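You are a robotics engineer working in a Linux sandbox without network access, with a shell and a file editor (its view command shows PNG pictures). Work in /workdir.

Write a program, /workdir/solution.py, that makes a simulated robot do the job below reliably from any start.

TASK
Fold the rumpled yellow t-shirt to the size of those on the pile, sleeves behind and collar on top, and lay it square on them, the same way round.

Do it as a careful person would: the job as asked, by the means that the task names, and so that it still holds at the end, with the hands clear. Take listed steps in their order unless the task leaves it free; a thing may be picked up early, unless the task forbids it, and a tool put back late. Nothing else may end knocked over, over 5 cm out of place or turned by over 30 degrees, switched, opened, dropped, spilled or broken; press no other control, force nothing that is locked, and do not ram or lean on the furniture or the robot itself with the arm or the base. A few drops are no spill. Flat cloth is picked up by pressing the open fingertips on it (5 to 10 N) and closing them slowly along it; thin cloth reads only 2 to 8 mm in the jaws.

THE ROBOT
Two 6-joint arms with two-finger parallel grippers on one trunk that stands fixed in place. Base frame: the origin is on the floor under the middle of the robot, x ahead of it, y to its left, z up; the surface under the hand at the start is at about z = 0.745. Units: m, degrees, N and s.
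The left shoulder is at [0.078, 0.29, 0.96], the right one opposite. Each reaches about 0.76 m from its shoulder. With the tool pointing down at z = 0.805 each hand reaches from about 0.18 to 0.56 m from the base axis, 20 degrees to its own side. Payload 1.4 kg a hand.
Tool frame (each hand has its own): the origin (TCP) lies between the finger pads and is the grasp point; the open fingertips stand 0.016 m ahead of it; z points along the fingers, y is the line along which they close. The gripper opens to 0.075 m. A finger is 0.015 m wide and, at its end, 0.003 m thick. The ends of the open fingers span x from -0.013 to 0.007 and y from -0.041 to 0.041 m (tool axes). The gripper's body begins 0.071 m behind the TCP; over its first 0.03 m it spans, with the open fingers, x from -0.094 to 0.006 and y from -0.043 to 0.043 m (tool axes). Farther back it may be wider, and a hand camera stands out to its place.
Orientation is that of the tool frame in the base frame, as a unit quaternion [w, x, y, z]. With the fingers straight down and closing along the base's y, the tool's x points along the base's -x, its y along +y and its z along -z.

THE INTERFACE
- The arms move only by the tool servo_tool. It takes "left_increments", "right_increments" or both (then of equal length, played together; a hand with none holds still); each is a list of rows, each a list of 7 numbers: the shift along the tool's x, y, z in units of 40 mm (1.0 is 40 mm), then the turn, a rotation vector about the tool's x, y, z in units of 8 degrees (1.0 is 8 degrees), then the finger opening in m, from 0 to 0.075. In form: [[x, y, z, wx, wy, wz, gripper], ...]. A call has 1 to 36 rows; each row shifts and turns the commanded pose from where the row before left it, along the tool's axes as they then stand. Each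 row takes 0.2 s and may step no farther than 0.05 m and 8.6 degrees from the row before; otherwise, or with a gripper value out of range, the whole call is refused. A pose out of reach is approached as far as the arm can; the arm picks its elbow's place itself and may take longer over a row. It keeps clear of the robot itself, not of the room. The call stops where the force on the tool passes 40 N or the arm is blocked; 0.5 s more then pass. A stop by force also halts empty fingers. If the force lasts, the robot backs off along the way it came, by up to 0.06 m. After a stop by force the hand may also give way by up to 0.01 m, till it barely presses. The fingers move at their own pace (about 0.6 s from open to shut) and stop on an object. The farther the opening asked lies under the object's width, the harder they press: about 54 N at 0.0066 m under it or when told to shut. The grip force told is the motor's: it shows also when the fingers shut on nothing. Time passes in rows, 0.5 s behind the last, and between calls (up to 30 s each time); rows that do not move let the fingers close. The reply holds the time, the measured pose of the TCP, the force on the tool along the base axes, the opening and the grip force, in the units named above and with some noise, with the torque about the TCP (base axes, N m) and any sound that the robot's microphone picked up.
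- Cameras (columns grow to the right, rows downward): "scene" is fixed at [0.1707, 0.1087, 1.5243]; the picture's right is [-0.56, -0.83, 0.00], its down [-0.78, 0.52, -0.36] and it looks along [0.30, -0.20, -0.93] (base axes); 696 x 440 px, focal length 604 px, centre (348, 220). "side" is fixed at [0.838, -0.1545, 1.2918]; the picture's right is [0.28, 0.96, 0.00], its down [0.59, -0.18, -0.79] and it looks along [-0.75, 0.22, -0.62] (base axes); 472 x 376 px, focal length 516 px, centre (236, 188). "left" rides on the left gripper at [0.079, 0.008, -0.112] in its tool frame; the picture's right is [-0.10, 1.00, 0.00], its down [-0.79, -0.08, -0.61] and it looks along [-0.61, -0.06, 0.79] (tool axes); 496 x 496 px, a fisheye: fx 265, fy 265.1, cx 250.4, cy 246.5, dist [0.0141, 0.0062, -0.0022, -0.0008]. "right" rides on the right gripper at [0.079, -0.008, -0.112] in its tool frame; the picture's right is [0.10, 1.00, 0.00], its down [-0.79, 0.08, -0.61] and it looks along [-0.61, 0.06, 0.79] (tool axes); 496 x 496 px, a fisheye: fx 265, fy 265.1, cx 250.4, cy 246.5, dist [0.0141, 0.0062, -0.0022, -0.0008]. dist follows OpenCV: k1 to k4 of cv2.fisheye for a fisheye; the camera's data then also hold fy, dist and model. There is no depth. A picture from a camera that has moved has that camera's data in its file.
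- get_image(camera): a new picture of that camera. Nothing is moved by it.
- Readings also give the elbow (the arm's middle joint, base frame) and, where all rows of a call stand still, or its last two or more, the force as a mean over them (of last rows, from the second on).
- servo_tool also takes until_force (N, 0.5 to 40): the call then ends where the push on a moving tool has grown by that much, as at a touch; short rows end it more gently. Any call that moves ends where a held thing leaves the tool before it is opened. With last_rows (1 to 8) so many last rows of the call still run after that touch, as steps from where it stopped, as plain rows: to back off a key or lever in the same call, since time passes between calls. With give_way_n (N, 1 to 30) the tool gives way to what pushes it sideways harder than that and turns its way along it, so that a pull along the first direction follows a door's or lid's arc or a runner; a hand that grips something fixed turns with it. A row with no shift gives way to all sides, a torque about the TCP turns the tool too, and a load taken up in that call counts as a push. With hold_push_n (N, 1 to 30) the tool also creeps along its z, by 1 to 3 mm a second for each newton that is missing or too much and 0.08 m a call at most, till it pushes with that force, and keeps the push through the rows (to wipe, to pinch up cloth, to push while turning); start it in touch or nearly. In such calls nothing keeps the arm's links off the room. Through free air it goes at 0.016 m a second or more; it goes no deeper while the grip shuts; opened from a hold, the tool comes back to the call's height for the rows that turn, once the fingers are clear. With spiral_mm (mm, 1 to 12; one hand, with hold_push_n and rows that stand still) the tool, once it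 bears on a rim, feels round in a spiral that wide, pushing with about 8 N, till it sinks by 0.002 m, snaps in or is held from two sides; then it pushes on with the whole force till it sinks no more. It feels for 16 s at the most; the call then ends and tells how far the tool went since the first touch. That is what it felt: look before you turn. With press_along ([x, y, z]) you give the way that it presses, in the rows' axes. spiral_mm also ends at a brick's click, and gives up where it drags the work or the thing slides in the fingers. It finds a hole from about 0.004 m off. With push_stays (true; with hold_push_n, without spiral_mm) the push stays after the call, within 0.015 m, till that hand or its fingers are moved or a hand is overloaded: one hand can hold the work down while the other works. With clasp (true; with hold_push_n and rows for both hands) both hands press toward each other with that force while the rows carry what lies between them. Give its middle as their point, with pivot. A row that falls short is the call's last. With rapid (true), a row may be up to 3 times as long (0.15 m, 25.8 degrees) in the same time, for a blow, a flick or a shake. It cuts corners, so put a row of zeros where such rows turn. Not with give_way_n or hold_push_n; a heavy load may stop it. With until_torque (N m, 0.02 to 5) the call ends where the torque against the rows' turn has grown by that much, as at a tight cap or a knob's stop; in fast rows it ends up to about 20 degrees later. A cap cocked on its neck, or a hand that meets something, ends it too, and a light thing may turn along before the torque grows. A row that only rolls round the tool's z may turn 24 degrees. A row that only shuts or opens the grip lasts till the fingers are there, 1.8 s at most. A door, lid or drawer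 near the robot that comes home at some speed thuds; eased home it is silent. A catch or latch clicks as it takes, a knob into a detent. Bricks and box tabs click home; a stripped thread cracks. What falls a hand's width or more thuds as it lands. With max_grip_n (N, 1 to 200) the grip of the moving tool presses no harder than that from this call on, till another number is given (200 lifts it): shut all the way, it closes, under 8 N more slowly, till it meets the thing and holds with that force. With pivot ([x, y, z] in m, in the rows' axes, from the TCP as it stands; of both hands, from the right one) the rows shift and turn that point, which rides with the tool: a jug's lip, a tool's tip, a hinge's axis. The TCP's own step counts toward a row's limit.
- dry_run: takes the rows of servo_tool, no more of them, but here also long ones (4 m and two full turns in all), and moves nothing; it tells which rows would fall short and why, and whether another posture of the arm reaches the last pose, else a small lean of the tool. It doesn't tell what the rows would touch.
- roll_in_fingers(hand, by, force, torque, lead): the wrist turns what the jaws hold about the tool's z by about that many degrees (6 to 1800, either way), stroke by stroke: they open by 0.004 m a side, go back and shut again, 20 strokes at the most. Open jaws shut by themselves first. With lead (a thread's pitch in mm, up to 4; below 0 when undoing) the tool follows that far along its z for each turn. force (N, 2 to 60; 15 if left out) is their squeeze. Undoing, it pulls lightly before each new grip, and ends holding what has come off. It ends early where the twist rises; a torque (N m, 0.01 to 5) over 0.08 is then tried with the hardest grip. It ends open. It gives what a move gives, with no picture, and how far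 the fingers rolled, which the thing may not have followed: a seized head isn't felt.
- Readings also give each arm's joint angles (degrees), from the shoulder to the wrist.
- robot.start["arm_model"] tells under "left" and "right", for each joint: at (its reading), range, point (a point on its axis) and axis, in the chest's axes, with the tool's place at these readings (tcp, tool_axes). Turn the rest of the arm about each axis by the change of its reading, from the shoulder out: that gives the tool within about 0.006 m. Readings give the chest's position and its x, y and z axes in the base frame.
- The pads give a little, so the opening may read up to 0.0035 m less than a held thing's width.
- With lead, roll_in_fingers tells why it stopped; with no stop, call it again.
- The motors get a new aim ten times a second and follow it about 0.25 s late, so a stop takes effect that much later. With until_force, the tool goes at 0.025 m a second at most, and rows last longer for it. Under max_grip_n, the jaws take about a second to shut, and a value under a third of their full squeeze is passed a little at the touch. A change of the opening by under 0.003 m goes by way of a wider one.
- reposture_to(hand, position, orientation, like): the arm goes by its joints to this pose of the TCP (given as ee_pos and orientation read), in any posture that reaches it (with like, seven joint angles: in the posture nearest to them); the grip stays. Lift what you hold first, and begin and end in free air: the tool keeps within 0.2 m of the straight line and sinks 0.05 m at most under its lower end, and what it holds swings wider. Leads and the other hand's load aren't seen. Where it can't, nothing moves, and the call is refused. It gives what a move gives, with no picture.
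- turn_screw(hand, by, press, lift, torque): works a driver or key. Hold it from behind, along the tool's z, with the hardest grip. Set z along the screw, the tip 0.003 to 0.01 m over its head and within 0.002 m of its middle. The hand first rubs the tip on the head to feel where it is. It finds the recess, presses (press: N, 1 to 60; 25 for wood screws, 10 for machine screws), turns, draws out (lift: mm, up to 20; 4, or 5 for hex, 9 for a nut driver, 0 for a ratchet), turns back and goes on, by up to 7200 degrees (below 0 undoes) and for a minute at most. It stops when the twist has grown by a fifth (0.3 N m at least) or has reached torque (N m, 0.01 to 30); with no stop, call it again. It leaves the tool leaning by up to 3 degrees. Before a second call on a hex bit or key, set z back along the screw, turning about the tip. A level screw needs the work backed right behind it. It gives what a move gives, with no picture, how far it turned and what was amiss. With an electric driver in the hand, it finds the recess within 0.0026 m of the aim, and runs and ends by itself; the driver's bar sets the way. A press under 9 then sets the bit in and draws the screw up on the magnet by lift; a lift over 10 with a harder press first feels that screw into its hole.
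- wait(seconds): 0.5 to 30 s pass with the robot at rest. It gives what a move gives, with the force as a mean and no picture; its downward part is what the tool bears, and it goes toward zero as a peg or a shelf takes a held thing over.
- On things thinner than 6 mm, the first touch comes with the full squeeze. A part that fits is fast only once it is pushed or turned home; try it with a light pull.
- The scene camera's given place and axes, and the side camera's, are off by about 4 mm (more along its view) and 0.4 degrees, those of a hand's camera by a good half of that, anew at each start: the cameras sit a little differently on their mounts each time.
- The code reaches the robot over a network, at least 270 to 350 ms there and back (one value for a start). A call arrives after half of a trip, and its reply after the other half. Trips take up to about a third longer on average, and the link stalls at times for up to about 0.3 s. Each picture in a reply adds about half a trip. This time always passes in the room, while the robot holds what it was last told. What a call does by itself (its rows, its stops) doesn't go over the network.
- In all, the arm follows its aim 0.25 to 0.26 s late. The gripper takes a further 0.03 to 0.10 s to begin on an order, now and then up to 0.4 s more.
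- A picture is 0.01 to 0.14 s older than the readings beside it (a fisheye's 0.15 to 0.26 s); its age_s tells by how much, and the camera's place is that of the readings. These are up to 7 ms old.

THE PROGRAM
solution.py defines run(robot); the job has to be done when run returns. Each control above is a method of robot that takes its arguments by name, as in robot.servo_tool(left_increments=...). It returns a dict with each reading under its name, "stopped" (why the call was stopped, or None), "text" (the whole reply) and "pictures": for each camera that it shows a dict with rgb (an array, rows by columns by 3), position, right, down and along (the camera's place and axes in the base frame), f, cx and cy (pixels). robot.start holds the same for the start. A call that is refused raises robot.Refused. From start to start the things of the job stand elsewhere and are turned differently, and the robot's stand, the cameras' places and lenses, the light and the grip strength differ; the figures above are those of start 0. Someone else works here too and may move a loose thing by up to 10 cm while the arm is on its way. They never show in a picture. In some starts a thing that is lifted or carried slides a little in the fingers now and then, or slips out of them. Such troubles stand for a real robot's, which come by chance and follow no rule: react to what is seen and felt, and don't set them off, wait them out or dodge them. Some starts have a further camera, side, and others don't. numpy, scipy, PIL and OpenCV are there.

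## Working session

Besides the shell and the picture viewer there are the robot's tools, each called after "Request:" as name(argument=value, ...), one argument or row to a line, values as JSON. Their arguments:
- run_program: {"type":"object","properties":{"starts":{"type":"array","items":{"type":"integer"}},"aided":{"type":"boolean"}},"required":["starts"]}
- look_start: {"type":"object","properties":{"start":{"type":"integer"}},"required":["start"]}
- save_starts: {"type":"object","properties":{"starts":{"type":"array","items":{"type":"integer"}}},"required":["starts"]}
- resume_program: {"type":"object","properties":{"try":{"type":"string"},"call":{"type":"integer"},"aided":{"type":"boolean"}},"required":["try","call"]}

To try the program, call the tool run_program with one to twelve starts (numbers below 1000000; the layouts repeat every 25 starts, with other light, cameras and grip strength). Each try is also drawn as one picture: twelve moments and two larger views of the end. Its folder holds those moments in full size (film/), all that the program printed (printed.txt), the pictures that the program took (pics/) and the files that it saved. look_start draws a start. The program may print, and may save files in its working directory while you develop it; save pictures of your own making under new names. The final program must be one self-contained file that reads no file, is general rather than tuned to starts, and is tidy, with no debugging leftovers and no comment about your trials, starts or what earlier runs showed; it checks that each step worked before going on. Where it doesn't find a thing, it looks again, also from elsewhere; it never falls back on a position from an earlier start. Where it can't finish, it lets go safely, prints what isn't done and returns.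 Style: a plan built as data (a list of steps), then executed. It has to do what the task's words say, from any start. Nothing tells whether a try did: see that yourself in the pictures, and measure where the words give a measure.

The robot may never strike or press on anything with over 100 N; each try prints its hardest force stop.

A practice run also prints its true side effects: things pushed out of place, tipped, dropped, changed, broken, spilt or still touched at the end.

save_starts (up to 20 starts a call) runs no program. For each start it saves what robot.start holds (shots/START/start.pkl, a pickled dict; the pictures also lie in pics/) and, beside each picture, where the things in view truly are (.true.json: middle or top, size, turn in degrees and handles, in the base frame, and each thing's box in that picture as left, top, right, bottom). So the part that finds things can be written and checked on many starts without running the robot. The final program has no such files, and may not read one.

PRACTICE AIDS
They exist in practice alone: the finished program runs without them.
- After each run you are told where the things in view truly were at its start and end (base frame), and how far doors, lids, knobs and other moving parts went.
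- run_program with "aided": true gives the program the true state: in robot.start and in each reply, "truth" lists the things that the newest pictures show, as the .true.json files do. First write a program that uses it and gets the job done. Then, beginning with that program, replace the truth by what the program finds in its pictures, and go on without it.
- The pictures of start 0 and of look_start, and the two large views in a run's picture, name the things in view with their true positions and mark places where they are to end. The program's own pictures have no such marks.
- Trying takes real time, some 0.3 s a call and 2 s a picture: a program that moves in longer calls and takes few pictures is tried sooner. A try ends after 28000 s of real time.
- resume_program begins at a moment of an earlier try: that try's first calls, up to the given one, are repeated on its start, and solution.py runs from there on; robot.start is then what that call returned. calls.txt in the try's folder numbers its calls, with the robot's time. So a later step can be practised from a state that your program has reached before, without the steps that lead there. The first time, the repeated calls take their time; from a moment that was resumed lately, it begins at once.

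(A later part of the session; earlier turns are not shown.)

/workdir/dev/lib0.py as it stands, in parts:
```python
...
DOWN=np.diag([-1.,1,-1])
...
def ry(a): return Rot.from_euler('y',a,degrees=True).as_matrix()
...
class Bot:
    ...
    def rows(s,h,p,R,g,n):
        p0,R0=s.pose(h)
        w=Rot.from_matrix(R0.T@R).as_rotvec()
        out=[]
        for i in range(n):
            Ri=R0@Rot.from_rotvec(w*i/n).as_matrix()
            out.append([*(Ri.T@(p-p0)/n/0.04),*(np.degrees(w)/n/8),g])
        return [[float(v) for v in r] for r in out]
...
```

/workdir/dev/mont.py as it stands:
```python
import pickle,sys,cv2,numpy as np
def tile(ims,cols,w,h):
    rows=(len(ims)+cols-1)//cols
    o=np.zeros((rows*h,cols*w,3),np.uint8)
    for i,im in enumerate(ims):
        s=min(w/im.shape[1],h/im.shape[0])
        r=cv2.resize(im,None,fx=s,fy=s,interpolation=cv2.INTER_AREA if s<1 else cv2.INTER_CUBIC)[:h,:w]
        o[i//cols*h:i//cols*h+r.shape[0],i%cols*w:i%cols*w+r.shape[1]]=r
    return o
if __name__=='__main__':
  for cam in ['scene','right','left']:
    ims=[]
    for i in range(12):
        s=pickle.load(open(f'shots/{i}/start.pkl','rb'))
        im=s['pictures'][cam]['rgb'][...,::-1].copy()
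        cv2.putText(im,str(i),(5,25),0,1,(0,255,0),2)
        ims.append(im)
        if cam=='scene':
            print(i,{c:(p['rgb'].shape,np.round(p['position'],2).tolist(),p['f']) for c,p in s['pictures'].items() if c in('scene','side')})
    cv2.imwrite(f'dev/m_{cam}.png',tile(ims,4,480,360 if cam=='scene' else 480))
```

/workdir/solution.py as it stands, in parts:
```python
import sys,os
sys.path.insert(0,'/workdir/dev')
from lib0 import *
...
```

Request:
run_program(
  starts=[0],
  aided=true,
)

```text
start 0: the program ran to its end; ended at 22 s after 18 calls; force stops 0; side effects: small tee is still touched; picture: runs/002_start0/film.png
truly, at the start (base frame, m): small yellow t-shirt middle [0.385, 0.145, 0.779], its own corners (two of the hem, then the upper outer ends) [[0.317, 0.145, 0.747], [0.374, 0.146, 0.746], [0.415, 0.051, 0.746], [0.327, 0.227, 0.751]], the middle of its top edge [0.477, 0.139, 0.746], 21% lying open; folded red t-shirt middle [0.363, -0.279, 0.776], turned -106.0 degrees; folded blue t-shirt middle [0.361, -0.275, 0.755], turned -109.0 degrees
truly, at the end (base frame, m): small yellow t-shirt middle [0.432, 0.091, 1.241], its own corners (two of the hem, then the upper outer ends) [[0.427, 0.029, 1.113], [0.444, 0.074, 1.218], [0.512, 0.051, 1.256], [0.459, 0.087, 1.077]], the middle of its top edge [0.517, 0.091, 1.25], 11% lying open; folded red t-shirt middle [0.363, -0.279, 0.776], turned -106.0 degrees; folded blue t-shirt middle [0.361, -0.275, 0.755], turned -109.0 degrees
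: [[0.447, 0.022, 1.245], [0.516, 0.09, 1.249], [0.447, 0.15, 1.172], [0.351, 0.103, 1.196]], 'top_z': 1.342, 'own_corners': [[0.428, 0.03, 1.113], [0.444, 0.075, 1.218], [0.512, 0.05, 1.256], [0.46, 0.089, 1.077]], 'lies_open': 0.1, 'neck': [0.516, 0.09, 1.249]}
img right 6.9 ['stopped', 'text', 'taken', 'truth']
    truth {'centre': [0.432, 0.091, 1.241], 'corners': [[0.447, 0.022, 1.245], [0.517, 0.091, 1.25], [0.447, 0.149, 1.172], [0.351, 0.103, 1.196]], 'top_z': 1.342, 'own_corners': [[0.427, 0.029, 1.113], [0.444, 0.074, 1.218], [0.512, 0.05, 1.256], [0.459, 0.087, 1.077]], 'lies_open': 0.11, 'neck': [0.517, 0.091, 1.25]}
[177s t=21.4] go  {'right': [0.35, -0.25, 0.95]} stop=None pics=[]
    left [0.3978, 0.0975, 1.2965] [0.569, 0.005, 0.823, -0.002] F [1.9, -0.7, 2.1] w 0.0104 48.8 [45.5, 14.7, 0.0, 30.1, 73.4, 131.3, 19.3]
    right [0.348, -0.2513, 0.9511] [-0.005, 0.002, 0.905, 0.425] F [-1.2, 0.1, 1.2] w 0.0751 0.0 [-13.4, 22.8, 0.0, 98.4, 74.9, 41.7, -20.4]
    truth {'centre': [0.432, 0.091, 1.241], 'corners': [[0.447, 0.022, 1.245], [0.517, 0.091, 1.249], [0.454, 0.149, 1.179], [0.35, 0.103, 1.196]], 'top_z': 1.342, 'own_corners': [[0.427, 0.029, 1.113], [0.444, 0.074, 1.218], [0.512, 0.051, 1.256], [0.459, 0.087, 1.077]], 'lies_open': 0.11, 'neck': [0.517, 0.091, 1.249]}
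img right 5.8 ['stopped', 'text', 'taken', 'truth']
    truth {'centre': [0.432, 0.091, 1.241], 'corners': [[0.447, 0.022, 1.245], [0.517, 0.091, 1.249], [0.454, 0.15, 1.179], [0.351, 0.103, 1.196]], 'top_z': 1.342, 'own_corners': [[0.427, 0.029, 1.113], [0.444, 0.074, 1.218], [0.512, 0.051, 1.256], [0.459, 0.087, 1.077]], 'lies_open': 0.11, 'neck': [0.517, 0.091, 1.249]}
time_s: 21.4
left_ee_pos: [0.3978, 0.0975, 1.2965]
left_orientation: [0.569, 0.005, 0.823, -0.002]
left_contact_force: [1.9, -0.7, 2.1]
left_wrist_torque: [-0.04, 0.1, -0.04]
left_gripper_width: 0.0104
left_gripper_force: 48.8
left_joint angles: [45.5, 14.7, 0.0, 30.1, 73.4, 131.3, 19.3]
left_elbow: [0.121, 0.2378, 1.215]
right_ee_pos: [0.348, -0.2513, 0.9511]
right_orientation: [-0.005, 0.002, 0.905, 0.425]
right_contact_force: [-1.2, 0.1, 1.2]
right_wrist_torque: [-0.07, 0.1, -0.02]
right_gripper_width: 0.0751
right_gripper_force: 0.0
right_joint angles: [-13.4, 22.8, 0.0, 98.4, 74.9, 41.7, -20.4]
right_elbow: [0.1789, -0.328, 1.2031]
right joints allow a turn about the tool's z of: [140.0, -100.0]
chest position: [-0.0001, -0.0001, 0.9599]
chest axes: [[1.0, 0.0, 0.0], [0.0, 1.0, 0.0], [0.0, 0.0, 1.0]]
```

```bash
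cd /workdir; ls -R runs/002_start0; cat runs/002_start0/calls.txt; cut -c1-260 runs/002_start0/printed.txt | grep -v truth
```

```text
runs/002_start0:
calls.txt
film
film.png
pics
printed.txt
solution.py

runs/002_start0/film:
00_0s.png
01_0s.png
02_5s.png
03_5s.png
04_12s.png
05_12s.png
06_18s.png
07_18s.png
08_18s.png
09_18s.png
10_22s.png
11_22s.png

runs/002_start0/pics:
000_left.json
000_left.png
000_right.json
000_right.png
000_scene.json
000_scene.png
000_side.json
000_side.png
004_scene.json
004_scene.png
005_side.json
005_side.png
006_left.json
006_left.png
012_side.json
012_side.png
013_right.json
013_right.png
016_scene.json
016_scene.png
017_side.json
017_side.png
018_right.json
018_right.png
020_right.json
020_right.png
1 2.3 s servo_tool
2 3.4 s servo_tool
3 4.4 s servo_tool
4 4.7 s get_image
5 5.2 s get_image
6 5.7 s get_image
7 8.0 s servo_tool
8 9.7 s servo_tool
9 12.1 s servo_tool
10 14.1 s servo_tool
11 14.5 s get_image
12 14.9 s get_image
13 17.8 s servo_tool
14 18.1 s get_image
15 18.6 s get_image
16 19.0 s get_image
17 21.4 s servo_tool
18 21.7 s get_image
/workdir/runs/002_start0
[0s t=0.0] start stop=None pics=['scene', 'right', 'left', 'side']
    left [0.3016, 0.1432, 1.0135] [0.003, 0.002, 1.0, -0.001] F [-0.4, 0.5, 0.1] w 0.0751 0.0 [28.8, 12.0, 0.0, 83.6, 84.1, 90.0, 28.6]
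    right [0.3116, -0.1237, 1.0019] [0.005, -0.001, 1.0, 0.0] F [-0.4, -0.2, -0.4] w 0.0751 0.1 [31.0, 15.7, 0.0, 81.6, 82.2, 90.2, 30.9]
[4s t=2.3] go  {'left': [0.3, 0.38, 1.0], 'right': [0.25, -0.4, 1.0]} stop=None pics=[]
    left [0.2961, 0.3802, 0.9988] [-0.005, 0.0, 1.0, 0.003] F [-4.5, -1.7, -2.5] w 0.0751 0.0 [-15.7, 4.7, 0.0, 95.6, 80.3, 90.5, -15.7]
    right [0.2481, -0.3995, 1.0017] [0.0, 0.001, 1.0, -0.004] F [-1.2, 1.4, -1.3] w 0.0751 0.1 [-22.9, -4.3, 0.0, 103.8, 80.3, 90.4, -22.9]
time_s: 2.3
left_ee_pos: [0.2961, 0.3802, 0.9988]
left_orientation: [-0.005, 0.0, 1.0, 0.003]
left_contact_force: [-4.5, -1.7, -2.5]
left_wrist_torque: [0.04, 0.05, 0.02]
left_gripper_width: 0.0751
left_gripper_force: 0.0
left_joint angles: [-15.7, 4.7, 0.0, 95.6, 80.3, 90.5, -15.7]
left_elbow: [0.0999, 0.3111, 1.223]
right_ee_pos: [0.2481, -0.3995, 1.0017]
right_orientation: [0.0, 0.001, 1.0, -0.004]
right_contact_force: [-1.2, 1.4, -1.3]
right_wrist_torque: [-0.06, 0.0, -0.07]
right_gripper_width: 0.0751
right_gripper_force: 0.1
right_joint angles: [-22.9, -4.3, 0.0, 103.8, 80.3, 90.4, -22.9]
right_elbow: [0.0599, -0.3001, 1.223]
left joints allow a turn about the tool's z of: [100.0, -140.0]
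right joints allow a turn about the tool's z of: [150.0, -100.0]
chest position: [-0.0001, -0.0001, 0.9599]
chest axes: [[1.0, 0.0, 0.0], [0.0, 1.0, 0.0], [0.0, 0.0, 1.0]]
[5s t=3.4] raw  stop=None pics=[]
    left [0.2963, 0.3803, 0.9988] [-0.005, 0.0, 1.0, 0.003] F [-3.3, -0.9, -0.9] w 0.0751 0.2 [-15.7, 4.7, 0.0, 95.5, 80.2, 90.5, -15.7]
    right [0.2481, -0.3994, 1.0016] [0.001, 0.001, 1.0, -0.004] F [-1.1, 0.7, 1.3] w 0.0751 0.0 [-22.9, -4.3, 0.0, 103.8, 80.3, 90.4, -22.8]
[6s t=4.4] raw  stop=None pics=[]
    left [0.2963, 0.3803, 0.9988] [-0.005, 0.0, 1.0, 0.003] F [-2.5, -0.4, -0.6] w 0.0751 0.0 [-15.7, 4.7, 0.0, 95.5, 80.2, 90.5, -15.7]
    right [0.2481, -0.3994, 1.0016] [0.001, 0.001, 1.0, -0.004] F [-1.3, 0.5, -0.5] w 0.0751 0.1 [-22.9, -4.3, 0.0, 103.8, 80.3, 90.4, -22.8]
[13s t=8.0] go  {'left': [0.385, 0.145, 0.92]} stop=None pics=[]
    left [0.3895, 0.1447, 0.9254] [0.004, 0.003, 1.0, -0.005] F [-5.7, 3.4, -1.9] w 0.0751 0.0 [22.5, 29.6, 0.0, 79.5, 70.2, 89.6, 22.2]
    right [0.2482, -0.3994, 1.0016] [0.001, 0.001, 1.0, -0.004] F [-0.6, 1.1, 0.1] w 0.0751 0.0 [-22.9, -4.3, 0.0, 103.8, 80.3, 90.4, -22.8]
[23s t=9.7] go  {'left': [0.385, 0.145, 0.79]} stop=None pics=[]
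    left [0.3885, 0.1429, 0.7959] [0.008, -0.002, 1.0, -0.003] F [-2.4, 1.4, 2.6] w 0.0751 0.1 [22.8, 38.4, 0.0, 96.4, 44.2, 89.9, 23.0]
    right [0.2482, -0.3994, 1.0016] [0.001, 0.001, 1.0, -0.004] F [-1.2, 1.4, -0.6] w 0.0751 0.1 [-22.9, -4.3, 0.0, 103.8, 80.3, 90.4, -22.8]
[59s t=12.1] raw  stop=None pics=[]
    left [0.3874, 0.144, 0.7928] [0.005, -0.004, 1.0, -0.003] F [2.4, 0.0, 1.6] w 0.0107 50.0 [22.7, 38.7, 0.0, 96.7, 43.9, 89.9, 23.2]
    right [0.2482, -0.3994, 1.0016] [0.001, 0.001, 1.0, -0.004] F [-1.0, 1.0, 0.9] w 0.0751 0.1 [-22.9, -4.3, 0.0, 103.8, 80.3, 90.4, -22.9]
[88s t=14.1] go  {'left': [0.385, 0.145, 1.05]} stop=None pics=[]
    left [0.3848, 0.1456, 0.9944] [-0.004, -0.003, 1.0, 0.002] F [-3.8, 2.1, -3.4] w 0.0107 49.3 [22.7, 30.5, 0.0, 62.6, 87.4, 90.0, 23.1]
    right [0.2482, -0.3994, 1.0016] [0.001, 0.001, 1.0, -0.004] F [-0.7, 0.4, 0.5] w 0.0751 0.1 [-23.0, -4.3, 0.0, 103.8, 80.3, 90.4, -22.9]
[133s t=17.8] go  {'left': [0.4, 0.1, 1.3]} stop=None pics=[]
    left [0.3978, 0.0976, 1.2966] [0.569, 0.005, 0.823, -0.002] F [2.3, -1.9, 4.8] w 0.0104 48.9 [45.5, 14.7, 0.0, 30.1, 73.4, 131.3, 19.3]
    right [0.2482, -0.3994, 1.0016] [0.001, 0.001, 1.0, -0.004] F [-1.4, 1.7, -0.1] w 0.0751 0.1 [-23.0, -4.3, 0.0, 103.8, 80.3, 90.4, -22.9]
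[177s t=21.4] go  {'right': [0.35, -0.25, 0.95]} stop=None pics=[]
    left [0.3978, 0.0975, 1.2965] [0.569, 0.005, 0.823, -0.002] F [1.9, -0.7, 2.1] w 0.0104 48.8 [45.5, 14.7, 0.0, 30.1, 73.4, 131.3, 19.3]
    right [0.348, -0.2513, 0.9511] [-0.005, 0.002, 0.905, 0.425] F [-1.2, 0.1, 1.2] w 0.0751 0.0 [-13.4, 22.8, 0.0, 98.4, 74.9, 41.7, -20.4]
time_s: 21.4
left_ee_pos: [0.3978, 0.0975, 1.2965]
left_orientation: [0.569, 0.005, 0.823, -0.002]
left_contact_force: [1.9, -0.7, 2.1]
left_wrist_torque: [-0.04, 0.1, -0.04]
left_gripper_width: 0.0104
left_gripper_force: 48.8
left_joint angles: [45.5, 14.7, 0.0, 30.1, 73.4, 131.3, 19.3]
left_elbow: [0.121, 0.2378, 1.215]
right_ee_pos: [0.348, -0.2513, 0.9511]
right_orientation: [-0.005, 0.002, 0.905, 0.425]
right_contact_force: [-1.2, 0.1, 1.2]
right_wrist_torque: [-0.07, 0.1, -0.02]
right_gripper_width: 0.0751
right_gripper_force: 0.0
right_joint angles: [-13.4, 22.8, 0.0, 98.4, 74.9, 41.7, -20.4]
right_elbow: [0.1789, -0.328, 1.2031]
right joints allow a turn about the tool's z of: [140.0, -100.0]
chest position: [-0.0001, -0.0001, 0.9599]
chest axes: [[1.0, 0.0, 0.0], [0.0, 1.0, 0.0], [0.0, 0.0, 1.0]]
```

View /workdir/runs/002_start0/film.png

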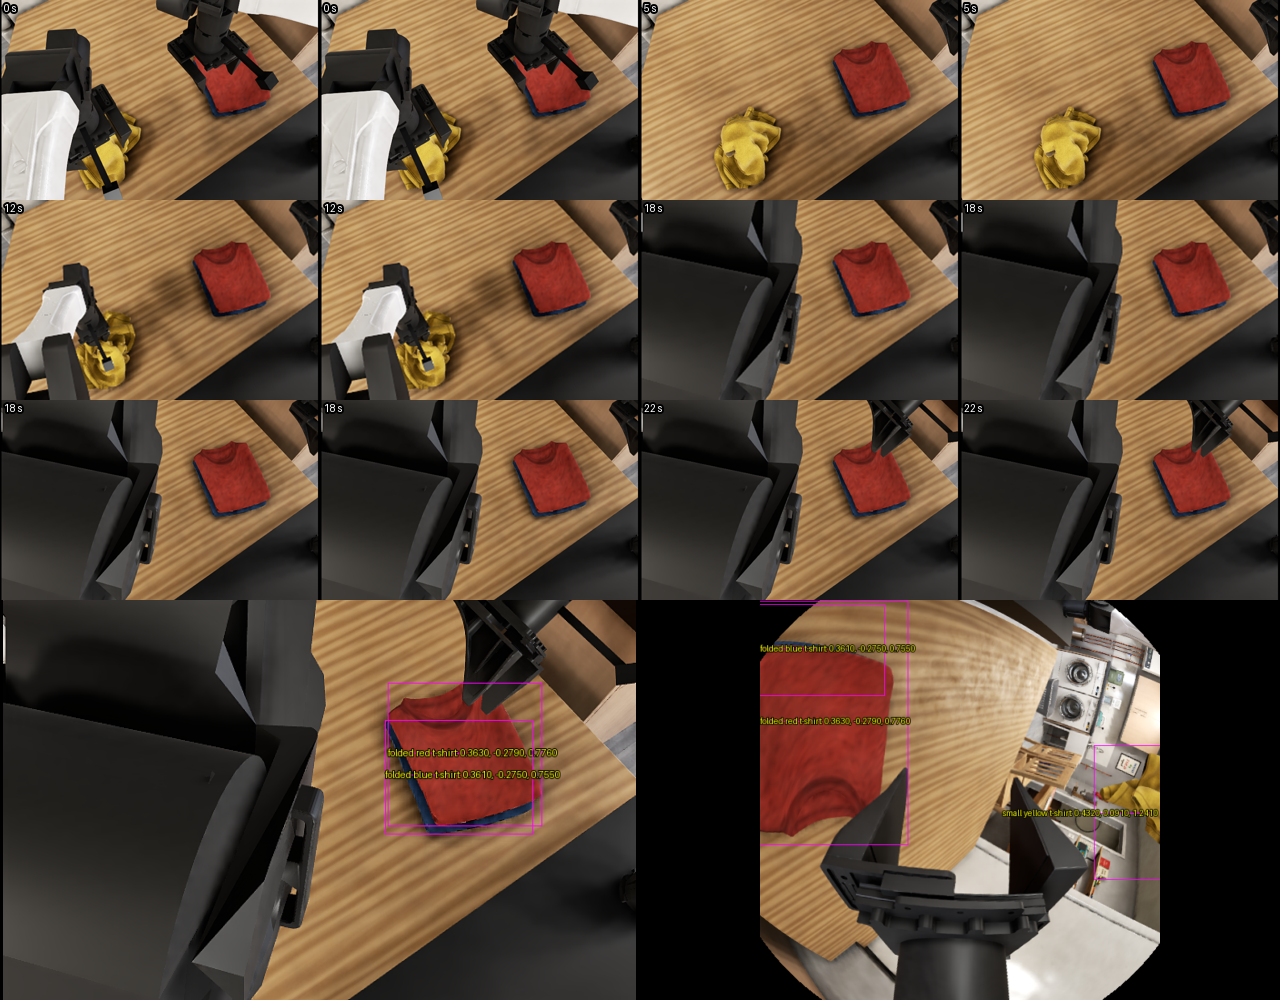

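```bash
cd /workdir; cat > dev/sheet.py <<'E'
import sys,cv2,glob,os
sys.path.insert(0,'/workdir/dev')
from mont import tile
out=sys.argv[1]; cols=int(sys.argv[2]); w=int(sys.argv[3]); h=int(sys.argv[4])
ims=[]
for f in sys.argv[5:]:
    im=cv2.imread(f)
    if im is None: continue
    s=min(w/im.shape[1],h/im.shape[0])
    im=cv2.resize(im,None,fx=s,fy=s,interpolation=cv2.INTER_AREA if s<1 else cv2.INTER_CUBIC)
    p=f.split('/')
    lab=([x for x in p if 'start' in x]+[''])[0].replace('start','s')+' '+os.path.basename(f)[:-4]
    cv2.putText(im,lab,(3,14),0,0.45,(0,0,0),3); cv2.putText(im,lab,(3,14),0,0.45,(0,255,0),1)
    ims.append(im)
cv2.imwrite(out,tile(ims,cols,w,h))
E
python3 dev/sheet.py dev/s.png 3 600 500 runs/002_start0/pics/{004_scene,005_side,006_left,012_side,013_right,018_right}.png
```

```text
(no output)
```

View /workdir/dev/s.png

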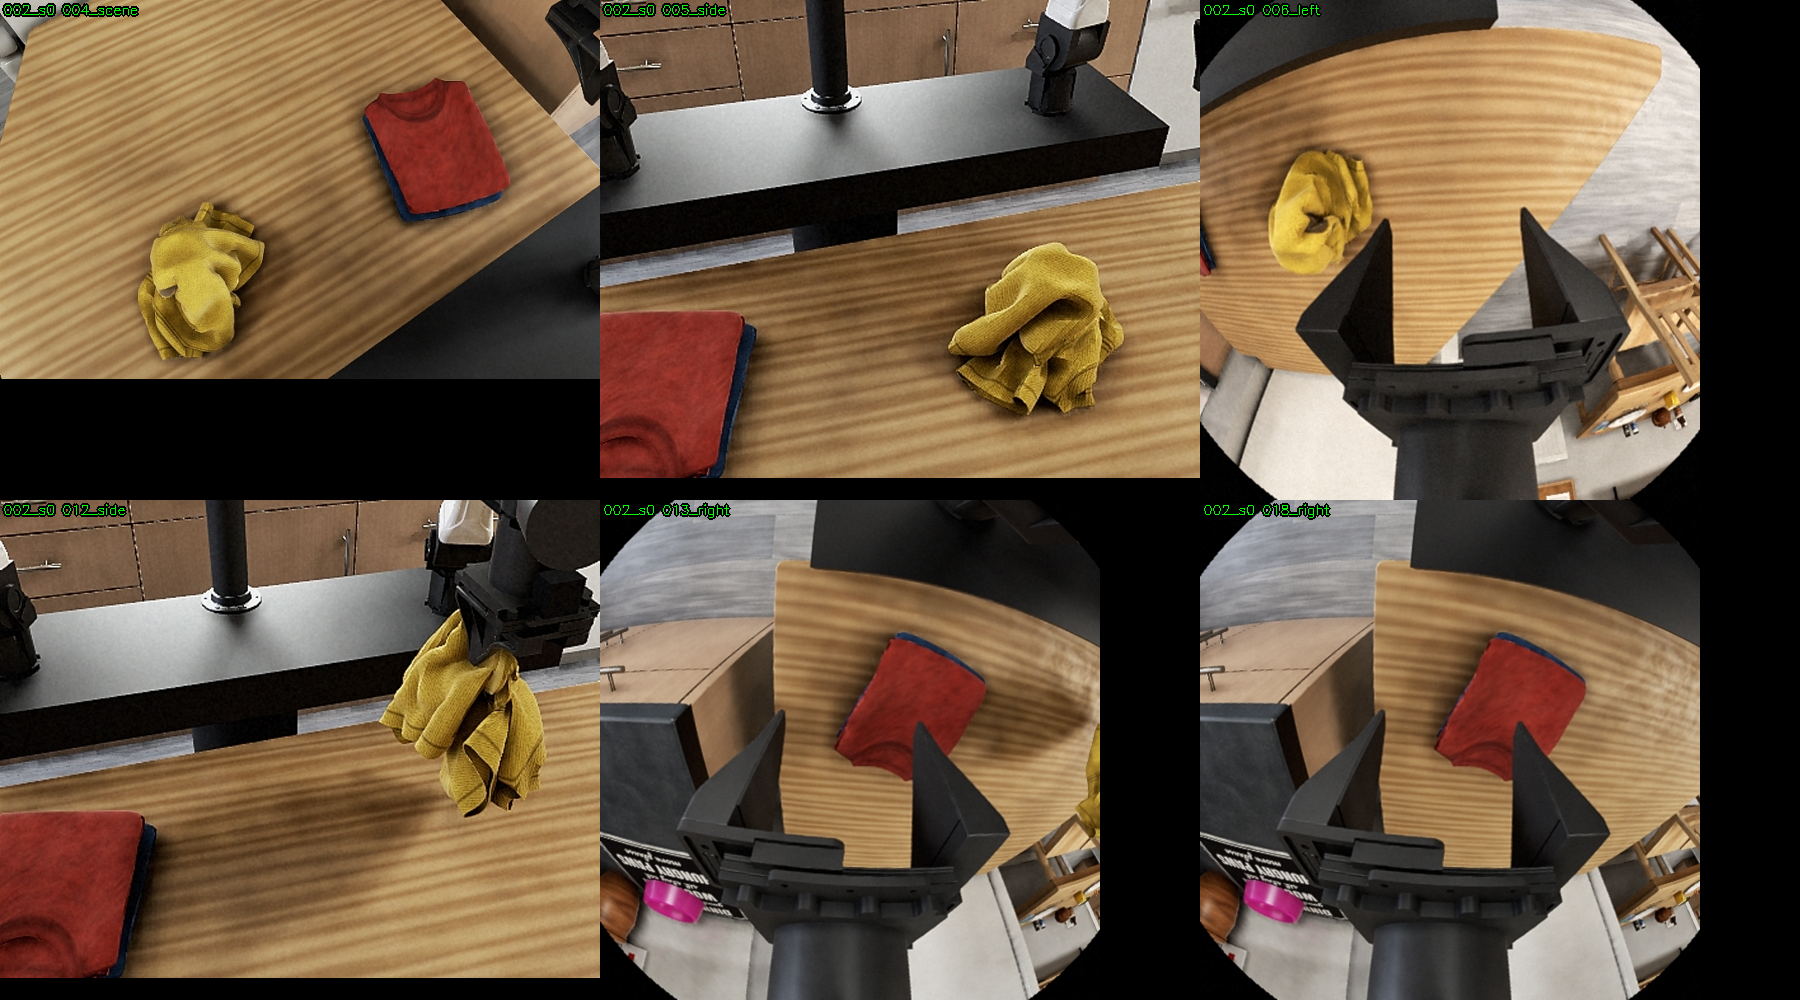

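```bash
cd /workdir; cat > dev/kin.py <<'E'
import numpy as np,pickle
from scipy.spatial.transform import Rotation as Rot
from lib0 import *
S=pickle.load(open('/workdir/shots/0/start.pkl','rb'))
J=[0,1,3,4,5,6]
def rod(a,t):
    K=np.array([[0,-a[2],a[1]],[a[2],0,-a[0]],[-a[1],a[0],0]])
    return np.eye(3)+np.sin(t)*K+(1-np.cos(t))*K@K
class Arm:
    def __init__(s,m):
        s.at=np.radians(m['at'])[J]; s.rng=np.radians(m['range'])[J]
        s.pt=np.array(m['point'])[J]+[0,0,0.96]; s.ax=np.array(m['axis'])[J]; s.ax/=np.linalg.norm(s.ax,axis=1)[:,None]
        s.tcp=np.array(m['tcp'])+[0,0,0.96]; s.R=Rot.from_matrix(np.array(m['tool_axes']).T).as_matrix()
    def fk(s,q):
        R=np.eye(3);t=np.zeros(3);P=[];A=[]
        for i in range(6):
            P.append(R@s.pt[i]+t);A.append(R@s.ax[i])
            Q=rod(s.ax[i],q[i]-s.at[i]); t=t+R@(s.pt[i]-Q@s.pt[i]); R=R@Q
        return R@s.tcp+t,R@s.R,np.array(P),np.array(A)
    def ik(s,p,R,q=None,it=60):
        q=s.at.copy() if q is None else q.copy()
        for _ in range(it):
            t,Q,P,A=s.fk(q)
            e=np.r_[p-t,0.2*Rot.from_matrix(R@Q.T).as_rotvec()]
            if np.linalg.norm(e)<1e-4: break
            Jc=np.r_[np.cross(A,t-P).T,0.2*A.T]
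            d=Jc.T@np.linalg.solve(Jc@Jc.T+1e-4*np.eye(6),e)
            q=np.clip(q+d*min(1,0.4/np.abs(d).max()),s.rng[:,0],s.rng[:,1])
        return q,np.linalg.norm(e)
A={h:Arm(S['arm_model'][h]) for h in H}
if __name__=='__main__':
    a=A['left']
    p,R,P,_=a.fk(np.radians([45.5,14.7,30.1,73.4,131.3,19.3]));print(p,R,P)
    # radial plane map: min pitch (from straight down, outward) reachable
    print('r:   ',' '.join(f'{r:7.2f}' for r in np.arange(0.1,0.76,0.05)))
    for z in [1.5,1.45,1.4,1.35,1.3,1.2,1.1,1.05,1.0,0.95,0.9,0.85,0.8,0.76]:
        row=[]
        for r in np.arange(0.1,0.76,0.05):
            ok=[t for t in range(-40,121,10) if a.ik(np.array([0.06+r,0.3,z]),ry(-t)@DOWN)[1]<1e-3]
            row.append(f'{min(ok):3d}:{max(ok):<3d}' if ok else '   -   ')
        print(f'{z:.2f} ',' '.join(row))
E
cd dev; python3 kin.py; python3 -c "import mujoco;print(mujoco.__version__)"
```

```text
[0.39766913 0.09737484 1.29631559] [[-0.35491478  0.01155232  0.93482728]
 [ 0.00697766  0.99992853 -0.00970769]
 [-0.93487262  0.00307751 -0.35497003]] [[0.06       0.3        0.9191    ]
 [0.07399578 0.28576876 0.96      ]
 [0.12100405 0.23794373 1.21530531]
 [0.21209236 0.1451936  1.43143171]
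 [0.27090942 0.08535531 1.43131478]
 [0.29081564 0.09829103 1.38394264]]
r:       0.10    0.15    0.20    0.25    0.30    0.35    0.40    0.45    0.50    0.55    0.60    0.65    0.70    0.75
1.50     -    110:110 110:120 110:120 110:120 110:120 120:120 120:120    -       -       -       -       -       -   
1.45     -    100:100 100:120 100:120 100:120 100:120 100:120 110:120 110:120 120:120    -       -       -       -   
1.40   90:90   90:100  90:120  90:120  90:120  90:120  90:120 100:120 100:120 110:120 120:120    -       -       -   
1.35   80:90   80:100  80:120  80:120  80:120  80:120  80:120  80:120  90:120 100:120 100:120 120:120    -       -   
1.30   80:90   70:100  70:120  60:120  60:120  70:120  70:120  70:120  80:120  90:120  90:120 100:120    -       -   
1.20   60:80   50:100  50:120  40:120  40:120  40:120  50:120  50:120  60:120  70:120  80:120  80:120 100:120    -   
1.10   40:70   30:80   20:90   20:110  20:110  20:110  30:110  30:110  40:110  50:110  60:120  70:120  80:120 100:120
1.05   20:60   10:70   10:80   10:100  10:100  10:100  20:100  20:100  30:110  40:110  50:110  60:120  70:120  90:120
1.00    0:50  -10:60  -10:70    0:90    0:90    0:100  10:100  20:100  30:100  40:100  50:110  60:110  70:120  80:120
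0.95  -30:50  -30:50  -20:70  -20:70  -10:80    0:90    0:90   10:90   20:90   30:100  40:100  50:110  60:120  80:120
0.90  -40:40  -40:50  -40:60  -30:60  -20:70  -10:80    0:80    0:80   10:90   30:90   40:100  50:100  60:120  80:110
0.85  -40:30  -40:40  -40:40  -40:50  -30:60  -20:70  -10:70    0:80   10:80   20:90   30:90   50:100  60:120  80:110
0.80  -40:20  -40:30  -40:30  -40:40  -30:60  -20:60  -10:70    0:70   10:80   20:80   30:90   40:100  60:120  80:100
0.76  -40:10  -40:20  -40:30  -40:40  -40:50  -30:60  -20:60  -10:70   10:80   20:80   30:90   40:100  60:110  80:90 
3.10.0
```

Request:
save_starts(
  starts=[25,26,27,28,29,30,31,32,33,34,35,36,50,51,52,53,54,55,56,57],
)

```text
shots/25: start.pkl, pics/000_scene.true.json, pics/000_right.true.json, pics/000_left.true.json, pics/000_side.true.json
shots/26: start.pkl, pics/000_scene.true.json, pics/000_right.true.json, pics/000_left.true.json, pics/000_side.true.json
shots/27: start.pkl, pics/000_scene.true.json, pics/000_right.true.json, pics/000_left.true.json, pics/000_side.true.json
shots/28: start.pkl, pics/000_scene.true.json, pics/000_right.true.json, pics/000_left.true.json, pics/000_side.true.json
shots/29: start.pkl, pics/000_scene.true.json, pics/000_right.true.json, pics/000_left.true.json, pics/000_side.true.json
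shots/30: start.pkl, pics/000_scene.true.json, pics/000_right.true.json, pics/000_left.true.json, pics/000_side.true.json
shots/31: start.pkl, pics/000_scene.true.json, pics/000_right.true.json, pics/000_left.true.json, pics/000_side.true.json
shots/32: start.pkl, pics/000_scene.true.json, pics/000_right.true.json, pics/000_left.true.json, pics/000_side.true.json
shots/33: start.pkl, pics/000_scene.true.json, pics/000_right.true.json, pics/000_left.true.json, pics/000_side.true.json
shots/34: start.pkl, pics/000_scene.true.json, pics/000_right.true.json, pics/000_left.true.json, pics/000_side.true.json
shots/35: start.pkl, pics/000_scene.true.json, pics/000_right.true.json, pics/000_left.true.json, pics/000_side.true.json
shots/36: start.pkl, pics/000_scene.true.json, pics/000_right.true.json, pics/000_left.true.json, pics/000_side.true.json
shots/50: start.pkl, pics/000_scene.true.json, pics/000_right.true.json, pics/000_left.true.json, pics/000_side.true.json
shots/51: start.pkl, pics/000_scene.true.json, pics/000_right.true.json, pics/000_left.true.json, pics/000_side.true.json
shots/52: start.pkl, pics/000_scene.true.json, pics/000_right.true.json, pics/000_left.true.json, pics/000_side.true.json
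shots/53: start.pkl, pics/000_scene.true.json, pics/000_right.true.json, pics/000_left.true.json, pics/000_side.true.json
shots/54: start.pkl, pics/000_scene.true.json, pics/000_right.true.json, pics/000_left.true.json, pics/000_side.true.json
shots/55: start.pkl, pics/000_scene.true.json, pics/000_right.true.json, pics/000_left.true.json, pics/000_side.true.json
shots/56: start.pkl, pics/000_scene.true.json, pics/000_right.true.json, pics/000_left.true.json, pics/000_side.true.json
shots/57: start.pkl, pics/000_scene.true.json, pics/000_right.true.json, pics/000_left.true.json, pics/000_side.true.json
```

```bash
cd /workdir; cat > dev/vis.py <<'E'
import numpy as np,cv2,json
def load(f):
    d=json.load(open(f[:-4]+'.json')); d['rgb']=cv2.imread(f)[...,::-1].copy()
    for k in('position','right','down','along'): d[k]=np.array(d[k])
    return d
def project(c,P):
    Q=(np.asarray(P,float)-c['position'])@np.array([c['right'],c['down'],c['along']]).T
    if c.get('model')=='fisheye':
        r=np.hypot(Q[...,0],Q[...,1])+1e-12; t=np.arctan2(r,Q[...,2]); k=c['dist']
        s=t*(1+k[0]*t**2+k[1]*t**4+k[2]*t**6+k[3]*t**8)/r
        s=np.where(t<1.4,s,1e4)
    else: s=1/np.maximum(Q[...,2],1e-4)
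    return np.stack([c['cx']+c['f']*Q[...,0]*s,c['cy']+c.get('fy',c['f'])*Q[...,1]*s],-1)
def ortho(c,z=0.747,x0=0.05,x1=0.95,y0=-0.55,y1=0.65,res=0.002):
    X,Y=np.meshgrid(np.arange(x1,x0,-res),np.arange(y1,y0,-res),indexing='ij')
    uv=project(c,np.stack([X,Y,np.full_like(X,z)],-1)).astype(np.float32)
    return cv2.remap(c['rgb'],uv[...,0],uv[...,1],cv2.INTER_LINEAR)
E
cat > dev/t1.py <<'E'
import pickle,glob,json
from vis import *
from mont import tile
ims=[]
for i in list(range(12))+list(range(25,37))+list(range(50,58)):
    s=pickle.load(open(f'../shots/{i}/start.pkl','rb'))
    o=ortho(s['pictures']['scene'])[...,::-1].copy()
    for x in np.arange(0.2,0.9,0.2):
        cv2.line(o,(0,int((0.95-x)/0.002)),(600,int((0.95-x)/0.002)),(0,255,0),1)
    for y in np.arange(-0.4,0.61,0.2):
        cv2.line(o,(int((0.65-y)/0.002),0),(int((0.65-y)/0.002),450),(0,255,0),1)
    cv2.putText(o,str(i)+(' side' if 'side' in s['pictures'] else ''),(5,40),0,1.4,(0,255,255),3)
    ims.append(o)
    t=json.load(open(f'../shots/{i}/pics/000_right.true.json'))['things']
    print(i,[(x['centre'],x.get('yaw'),x.get('neck')) for x in t[:2]])
cv2.imwrite('s.png',tile(ims,6,320,240))
E
cd dev; python3 t1.py | tail -20
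```

```text
25 [([0.385, 0.145, 0.779], None, [0.477, 0.139, 0.746]), ([0.363, -0.279, 0.776], -106.0, None)]
26 [([0.386, 0.139, 0.779], None, [0.38, 0.17, 0.803]), ([0.408, -0.277, 0.776], -73.0, None)]
27 [([0.385, 0.145, 0.779], None, [0.477, 0.14, 0.746]), ([0.336, -0.274, 0.776], -91.0, None)]
28 [([0.385, 0.145, 0.779], None, [0.477, 0.14, 0.746]), ([0.36, -0.289, 0.776], -93.0, None)]
29 [([0.386, 0.139, 0.779], None, [0.38, 0.17, 0.803]), ([0.357, -0.272, 0.776], -85.0, None)]
30 [([0.436, 0.139, 0.779], None, [0.43, 0.17, 0.803]), ([0.434, -0.286, 0.776], -91.0, None)]
31 [([0.375, 0.135, 0.779], None, [0.283, 0.14, 0.746]), ([0.405, -0.286, 0.776], -84.0, None)]
32 [([0.374, 0.14, 0.779], None, [0.38, 0.109, 0.803]), ([0.399, -0.279, 0.776], -104.0, None)]
33 [([0.385, 0.145, 0.779], None, [0.477, 0.139, 0.746]), ([0.369, -0.274, 0.776], -97.0, None)]
34 [([0.374, 0.14, 0.779], None, [0.38, 0.109, 0.803]), ([0.327, -0.272, 0.776], -92.0, None)]
35 [([0.374, 0.14, 0.779], None, [0.38, 0.109, 0.803]), ([0.353, -0.275, 0.776], -81.0, None)]
36 [([0.375, 0.135, 0.779], None, [0.283, 0.14, 0.746]), ([0.368, -0.281, 0.776], -86.0, None)]
50 [([0.385, 0.145, 0.779], None, [0.477, 0.139, 0.746]), ([0.363, -0.279, 0.776], -106.0, None)]
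51 [([0.386, 0.139, 0.779], None, [0.38, 0.17, 0.803]), ([0.408, -0.277, 0.776], -73.0, None)]
52 [([0.385, 0.145, 0.779], None, [0.477, 0.139, 0.746]), ([0.336, -0.274, 0.776], -91.0, None)]
53 [([0.385, 0.145, 0.779], None, [0.477, 0.139, 0.746]), ([0.36, -0.289, 0.776], -93.0, None)]
54 [([0.386, 0.139, 0.779], None, [0.38, 0.17, 0.803]), ([0.357, -0.272, 0.776], -85.0, None)]
55 [([0.436, 0.139, 0.779], None, [0.43, 0.17, 0.803]), ([0.434, -0.286, 0.776], -91.0, None)]
56 [([0.375, 0.135, 0.779], None, [0.283, 0.14, 0.746]), ([0.405, -0.286, 0.776], -84.0, None)]
57 [([0.374, 0.14, 0.779], None, [0.38, 0.109, 0.803]), ([0.399, -0.279, 0.776], -104.0, None)]
```

View /workdir/dev/s.png

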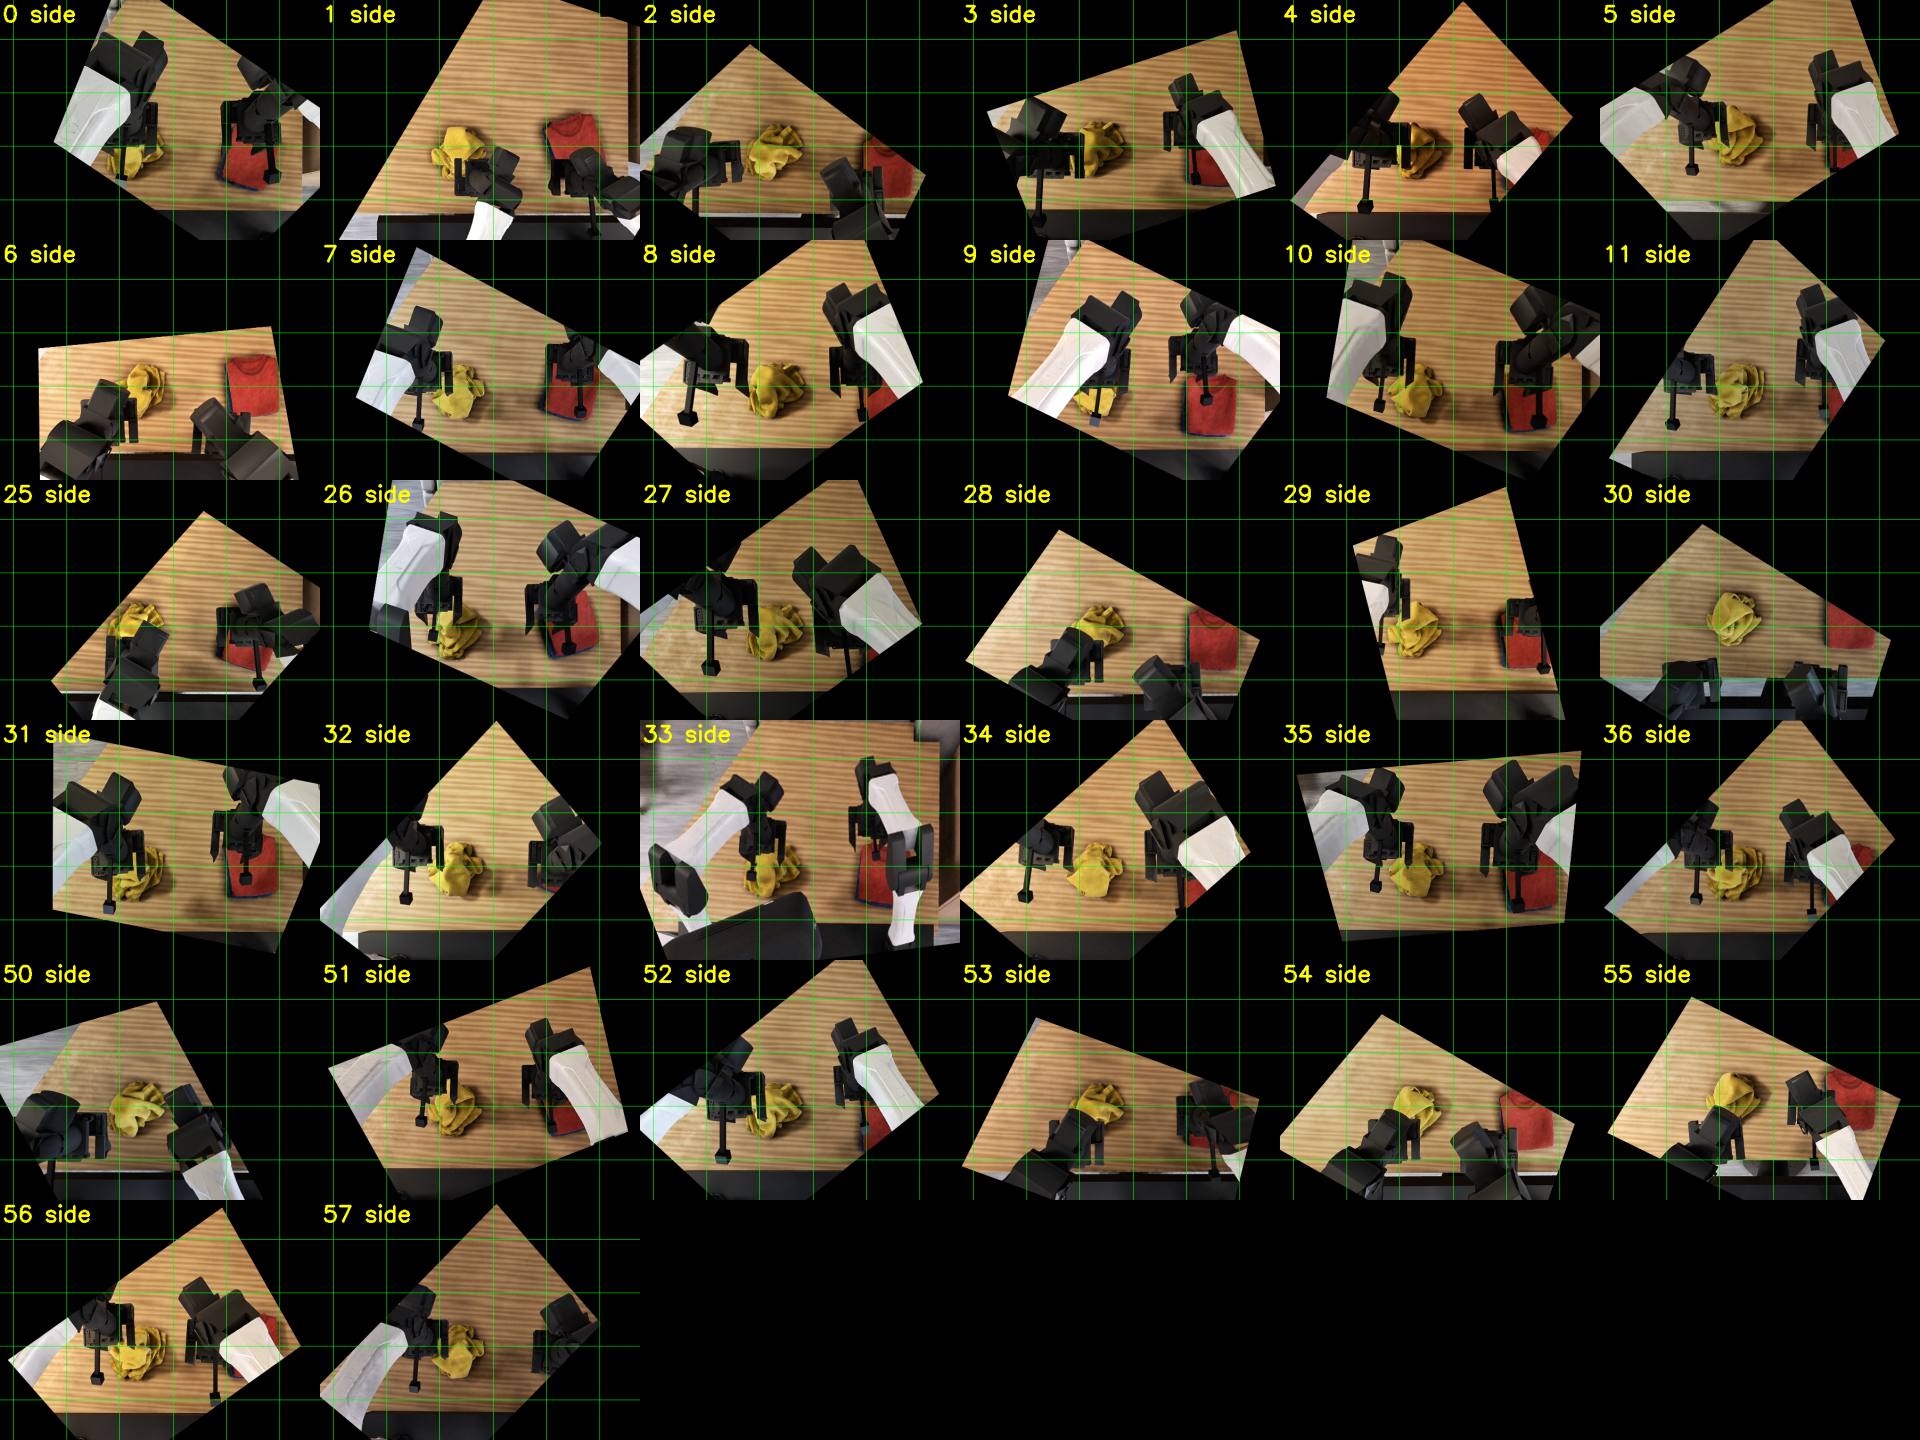

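```bash
cd /workdir; cat > dev/lib1.py <<'E'
import numpy as np, time, cv2, pickle
from scipy.spatial.transform import Rotation as Rot
H=('left','right')
DOWN=np.diag([-1.,1,-1])
BASE={'left':np.array([0.06,0.3]),'right':np.array([0.06,-0.3])}
def q2R(q): return Rot.from_quat([q[1],q[2],q[3],q[0]]).as_matrix()
def rz(a): return Rot.from_euler('z',a,degrees=True).as_matrix()
def ry(a): return Rot.from_euler('y',a,degrees=True).as_matrix()
def rx(a): return Rot.from_euler('x',a,degrees=True).as_matrix()
def tool(head=0,pitch=0,roll=0):
    "fingers lean by pitch toward compass heading head; roll about the fingers (about up when pitch=0)"
    return rz(head)@ry(-pitch)@rz(roll)@DOWN
def bearing(h,p): d=np.array(p[:2])-BASE[h]; return np.degrees(np.arctan2(d[1],d[0]))
class Bot:
    def __init__(s,robot):
        s.r=robot; s.last=dict(robot.start); s.t0=time.time(); s.n=0
        s.g={h:min(0.075,robot.start[h+'_gripper_width']) if h+'_gripper_width' in robot.start else 0.075 for h in H}
        for h in H:
            if s.g[h]<0.02: s.g[h]=0
        s.truth=None; s.upd(robot.start)
    def upd(s,r):
        s.last.update(r)
        for t in r.get('truth',[]) or []:
            if 'yellow' in t['name']: s.truth=t
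    def pose(s,h): return np.array(s.last[h+'_ee_pos']),q2R(s.last[h+'_orientation'])
    def show(s,tag='',hs=H):
        l=s.last
        print(f"[{time.time()-s.t0:.0f}s t={l['time_s']}] {tag} stop={l['stopped']}")
        for h in hs:
            print('   ',h,l[h+'_ee_pos'],'F',l[h+'_contact_force'],'w',l[h+'_gripper_width'],l[h+'_gripper_force'],l[h+'_joint angles'])
        ex=[x for x in l['text'].split('\n') if not x.startswith(('left_','right_','time_s','chest','left joints','right joints'))]
        if ex: print('    txt',ex)
    def tr(s):
        t=s.truth
        if t: print('    truth',t['own_corners'],'neck',t['neck'],'open',t['lies_open'],'top',t['top_z'])
    def path(s,*keys,tag='',**kw):
        """keys: dicts hand->(p,R,g) (None keeps), optional n / step"""
        hs=[h for h in H if any(h in k for k in keys)]
        cur={h:(*s.pose(h),s.g[h]) for h in hs}; rows={h:[] for h in hs}
        for k in keys:
            nxt={}
            n=k.get('n',1); step=k.get('step',0.045); turn=k.get('turn',8.2)
            for h in hs:
                t=list(k.get(h,()))+[None]*3
                p=cur[h][0] if t[0] is None else np.array(t[0],float)
                R=cur[h][1] if t[1] is None else t[1]; g=cur[h][2] if t[2] is None else t[2]
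                nxt[h]=(p,R,g)
                n=max(n,int(np.ceil(np.linalg.norm(p-cur[h][0])/step)),int(np.ceil(np.degrees(Rot.from_matrix(cur[h][1].T@R).magnitude())/turn)))
            for h in hs:
                p0,R0,g0=cur[h];p,R,g=nxt[h]; w=Rot.from_matrix(R0.T@R).as_rotvec()
                for i in range(n):
                    Ri=R0@Rot.from_rotvec(w*i/n).as_matrix()
                    rows[h].append([float(v) for v in(*(Ri.T@(p-p0)/n/0.04),*(np.degrees(w)/n/8),np.clip(g0+(g-g0)*(i+1)/n,0,0.075))])
            cur=nxt
        N=len(rows[hs[0]])
        for i in range(0,N,36):
            s.upd(s.r.servo_tool(**{h+'_increments':rows[h][i:i+36] for h in hs},**kw))
            s.show(f'{tag} n={N} '+str({h:np.round(cur[h][0],3).tolist() for h in hs}),hs)
        for h in hs: s.g[h]=cur[h][2]
    def img(s,*cams):
        out=[]
        for c in cams:
            try:
                r=s.r.get_image(camera=c); out.append(r['pictures'][c]); print('img',c,r.get('taken'))
                s.upd({'truth':r.get('truth')})
            except s.r.Refused as e: print('refused',e)
        s.tr(); return out
E
cat > solution.py <<'E'
import sys,os
sys.path.insert(0,'/workdir/dev')
from lib1 import *
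def run(robot):
    print('wall',time.time())
    b=Bot(robot); b.tr()
    print(robot.dry_run(left_increments=[[0,0,1,0,0,0,0.075]])['text'])
    c=np.array(b.truth['own_corners'])[2:]; c=c[np.argsort(-c[:,1])]; m=np.array(b.truth['centre'])
    P={}
    for h,p in zip(H,c):
        d=(m-p)[:2]; d/=np.linalg.norm(d); a=np.degrees(np.arctan2(d[1],d[0]))-90; a=(a+90)%180-90
        P[h]=(np.r_[p[:2]+0.0*d,0],tool(a))
    print(P)
    up=lambda h,z:P[h][0]+[0,0,z]
    b.path({'left':(up('left',0.86),P['left'][1],0.05),'right':([0.33,-0.15,0.9],P['right'][1],0.05)},{'left':(up('left',0.775),)},tag='approach')
    b.path({'left':(),'n':5},{'left':(None,None,0),'n':6},hold_push_n=6,tag='pinch')
    p=b.pose('left')[0]
    b.path({'left':(p+[0,0.02,0.03],),'right':(up('right',0.86),)},{'left':(p+[0,0.05,0.03],),'right':(up('right',0.775),)},tag='approach')
    b.path({'right':(),'n':5},{'right':(None,None,0),'n':6},hold_push_n=6,tag='pinch')
    b.img('left','right')
    b.path({'left':([0.42,0.28,1.0],tool(0,30)),'right':([0.42,-0.04,1.0],tool(0,30))},{'left':([0.5,0.31,1.2],tool(0,60)),'right':([0.5,-0.07,1.2],tool(0,60))},tag='lift')
    b.img('side','left')
    b.path({'left':([0.55,0.31,1.1],tool(0,60)),'right':([0.55,-0.07,1.1],tool(0,60))},{'left':([0.25,0.31,0.80],tool(0,0)),'right':([0.25,-0.07,0.80],tool(0,0))},{'left':(None,None,0.05),'right':(None,None,0.05),'n':3},tag='lay')
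    b.path({'left':([0.25,0.38,1.0],tool(0,10)),'right':([0.25,-0.2,1.0],tool(0,10))},tag='away')
    b.img('scene','left','right')
    print('wall',time.time())
E
```

```text
(no output)
```

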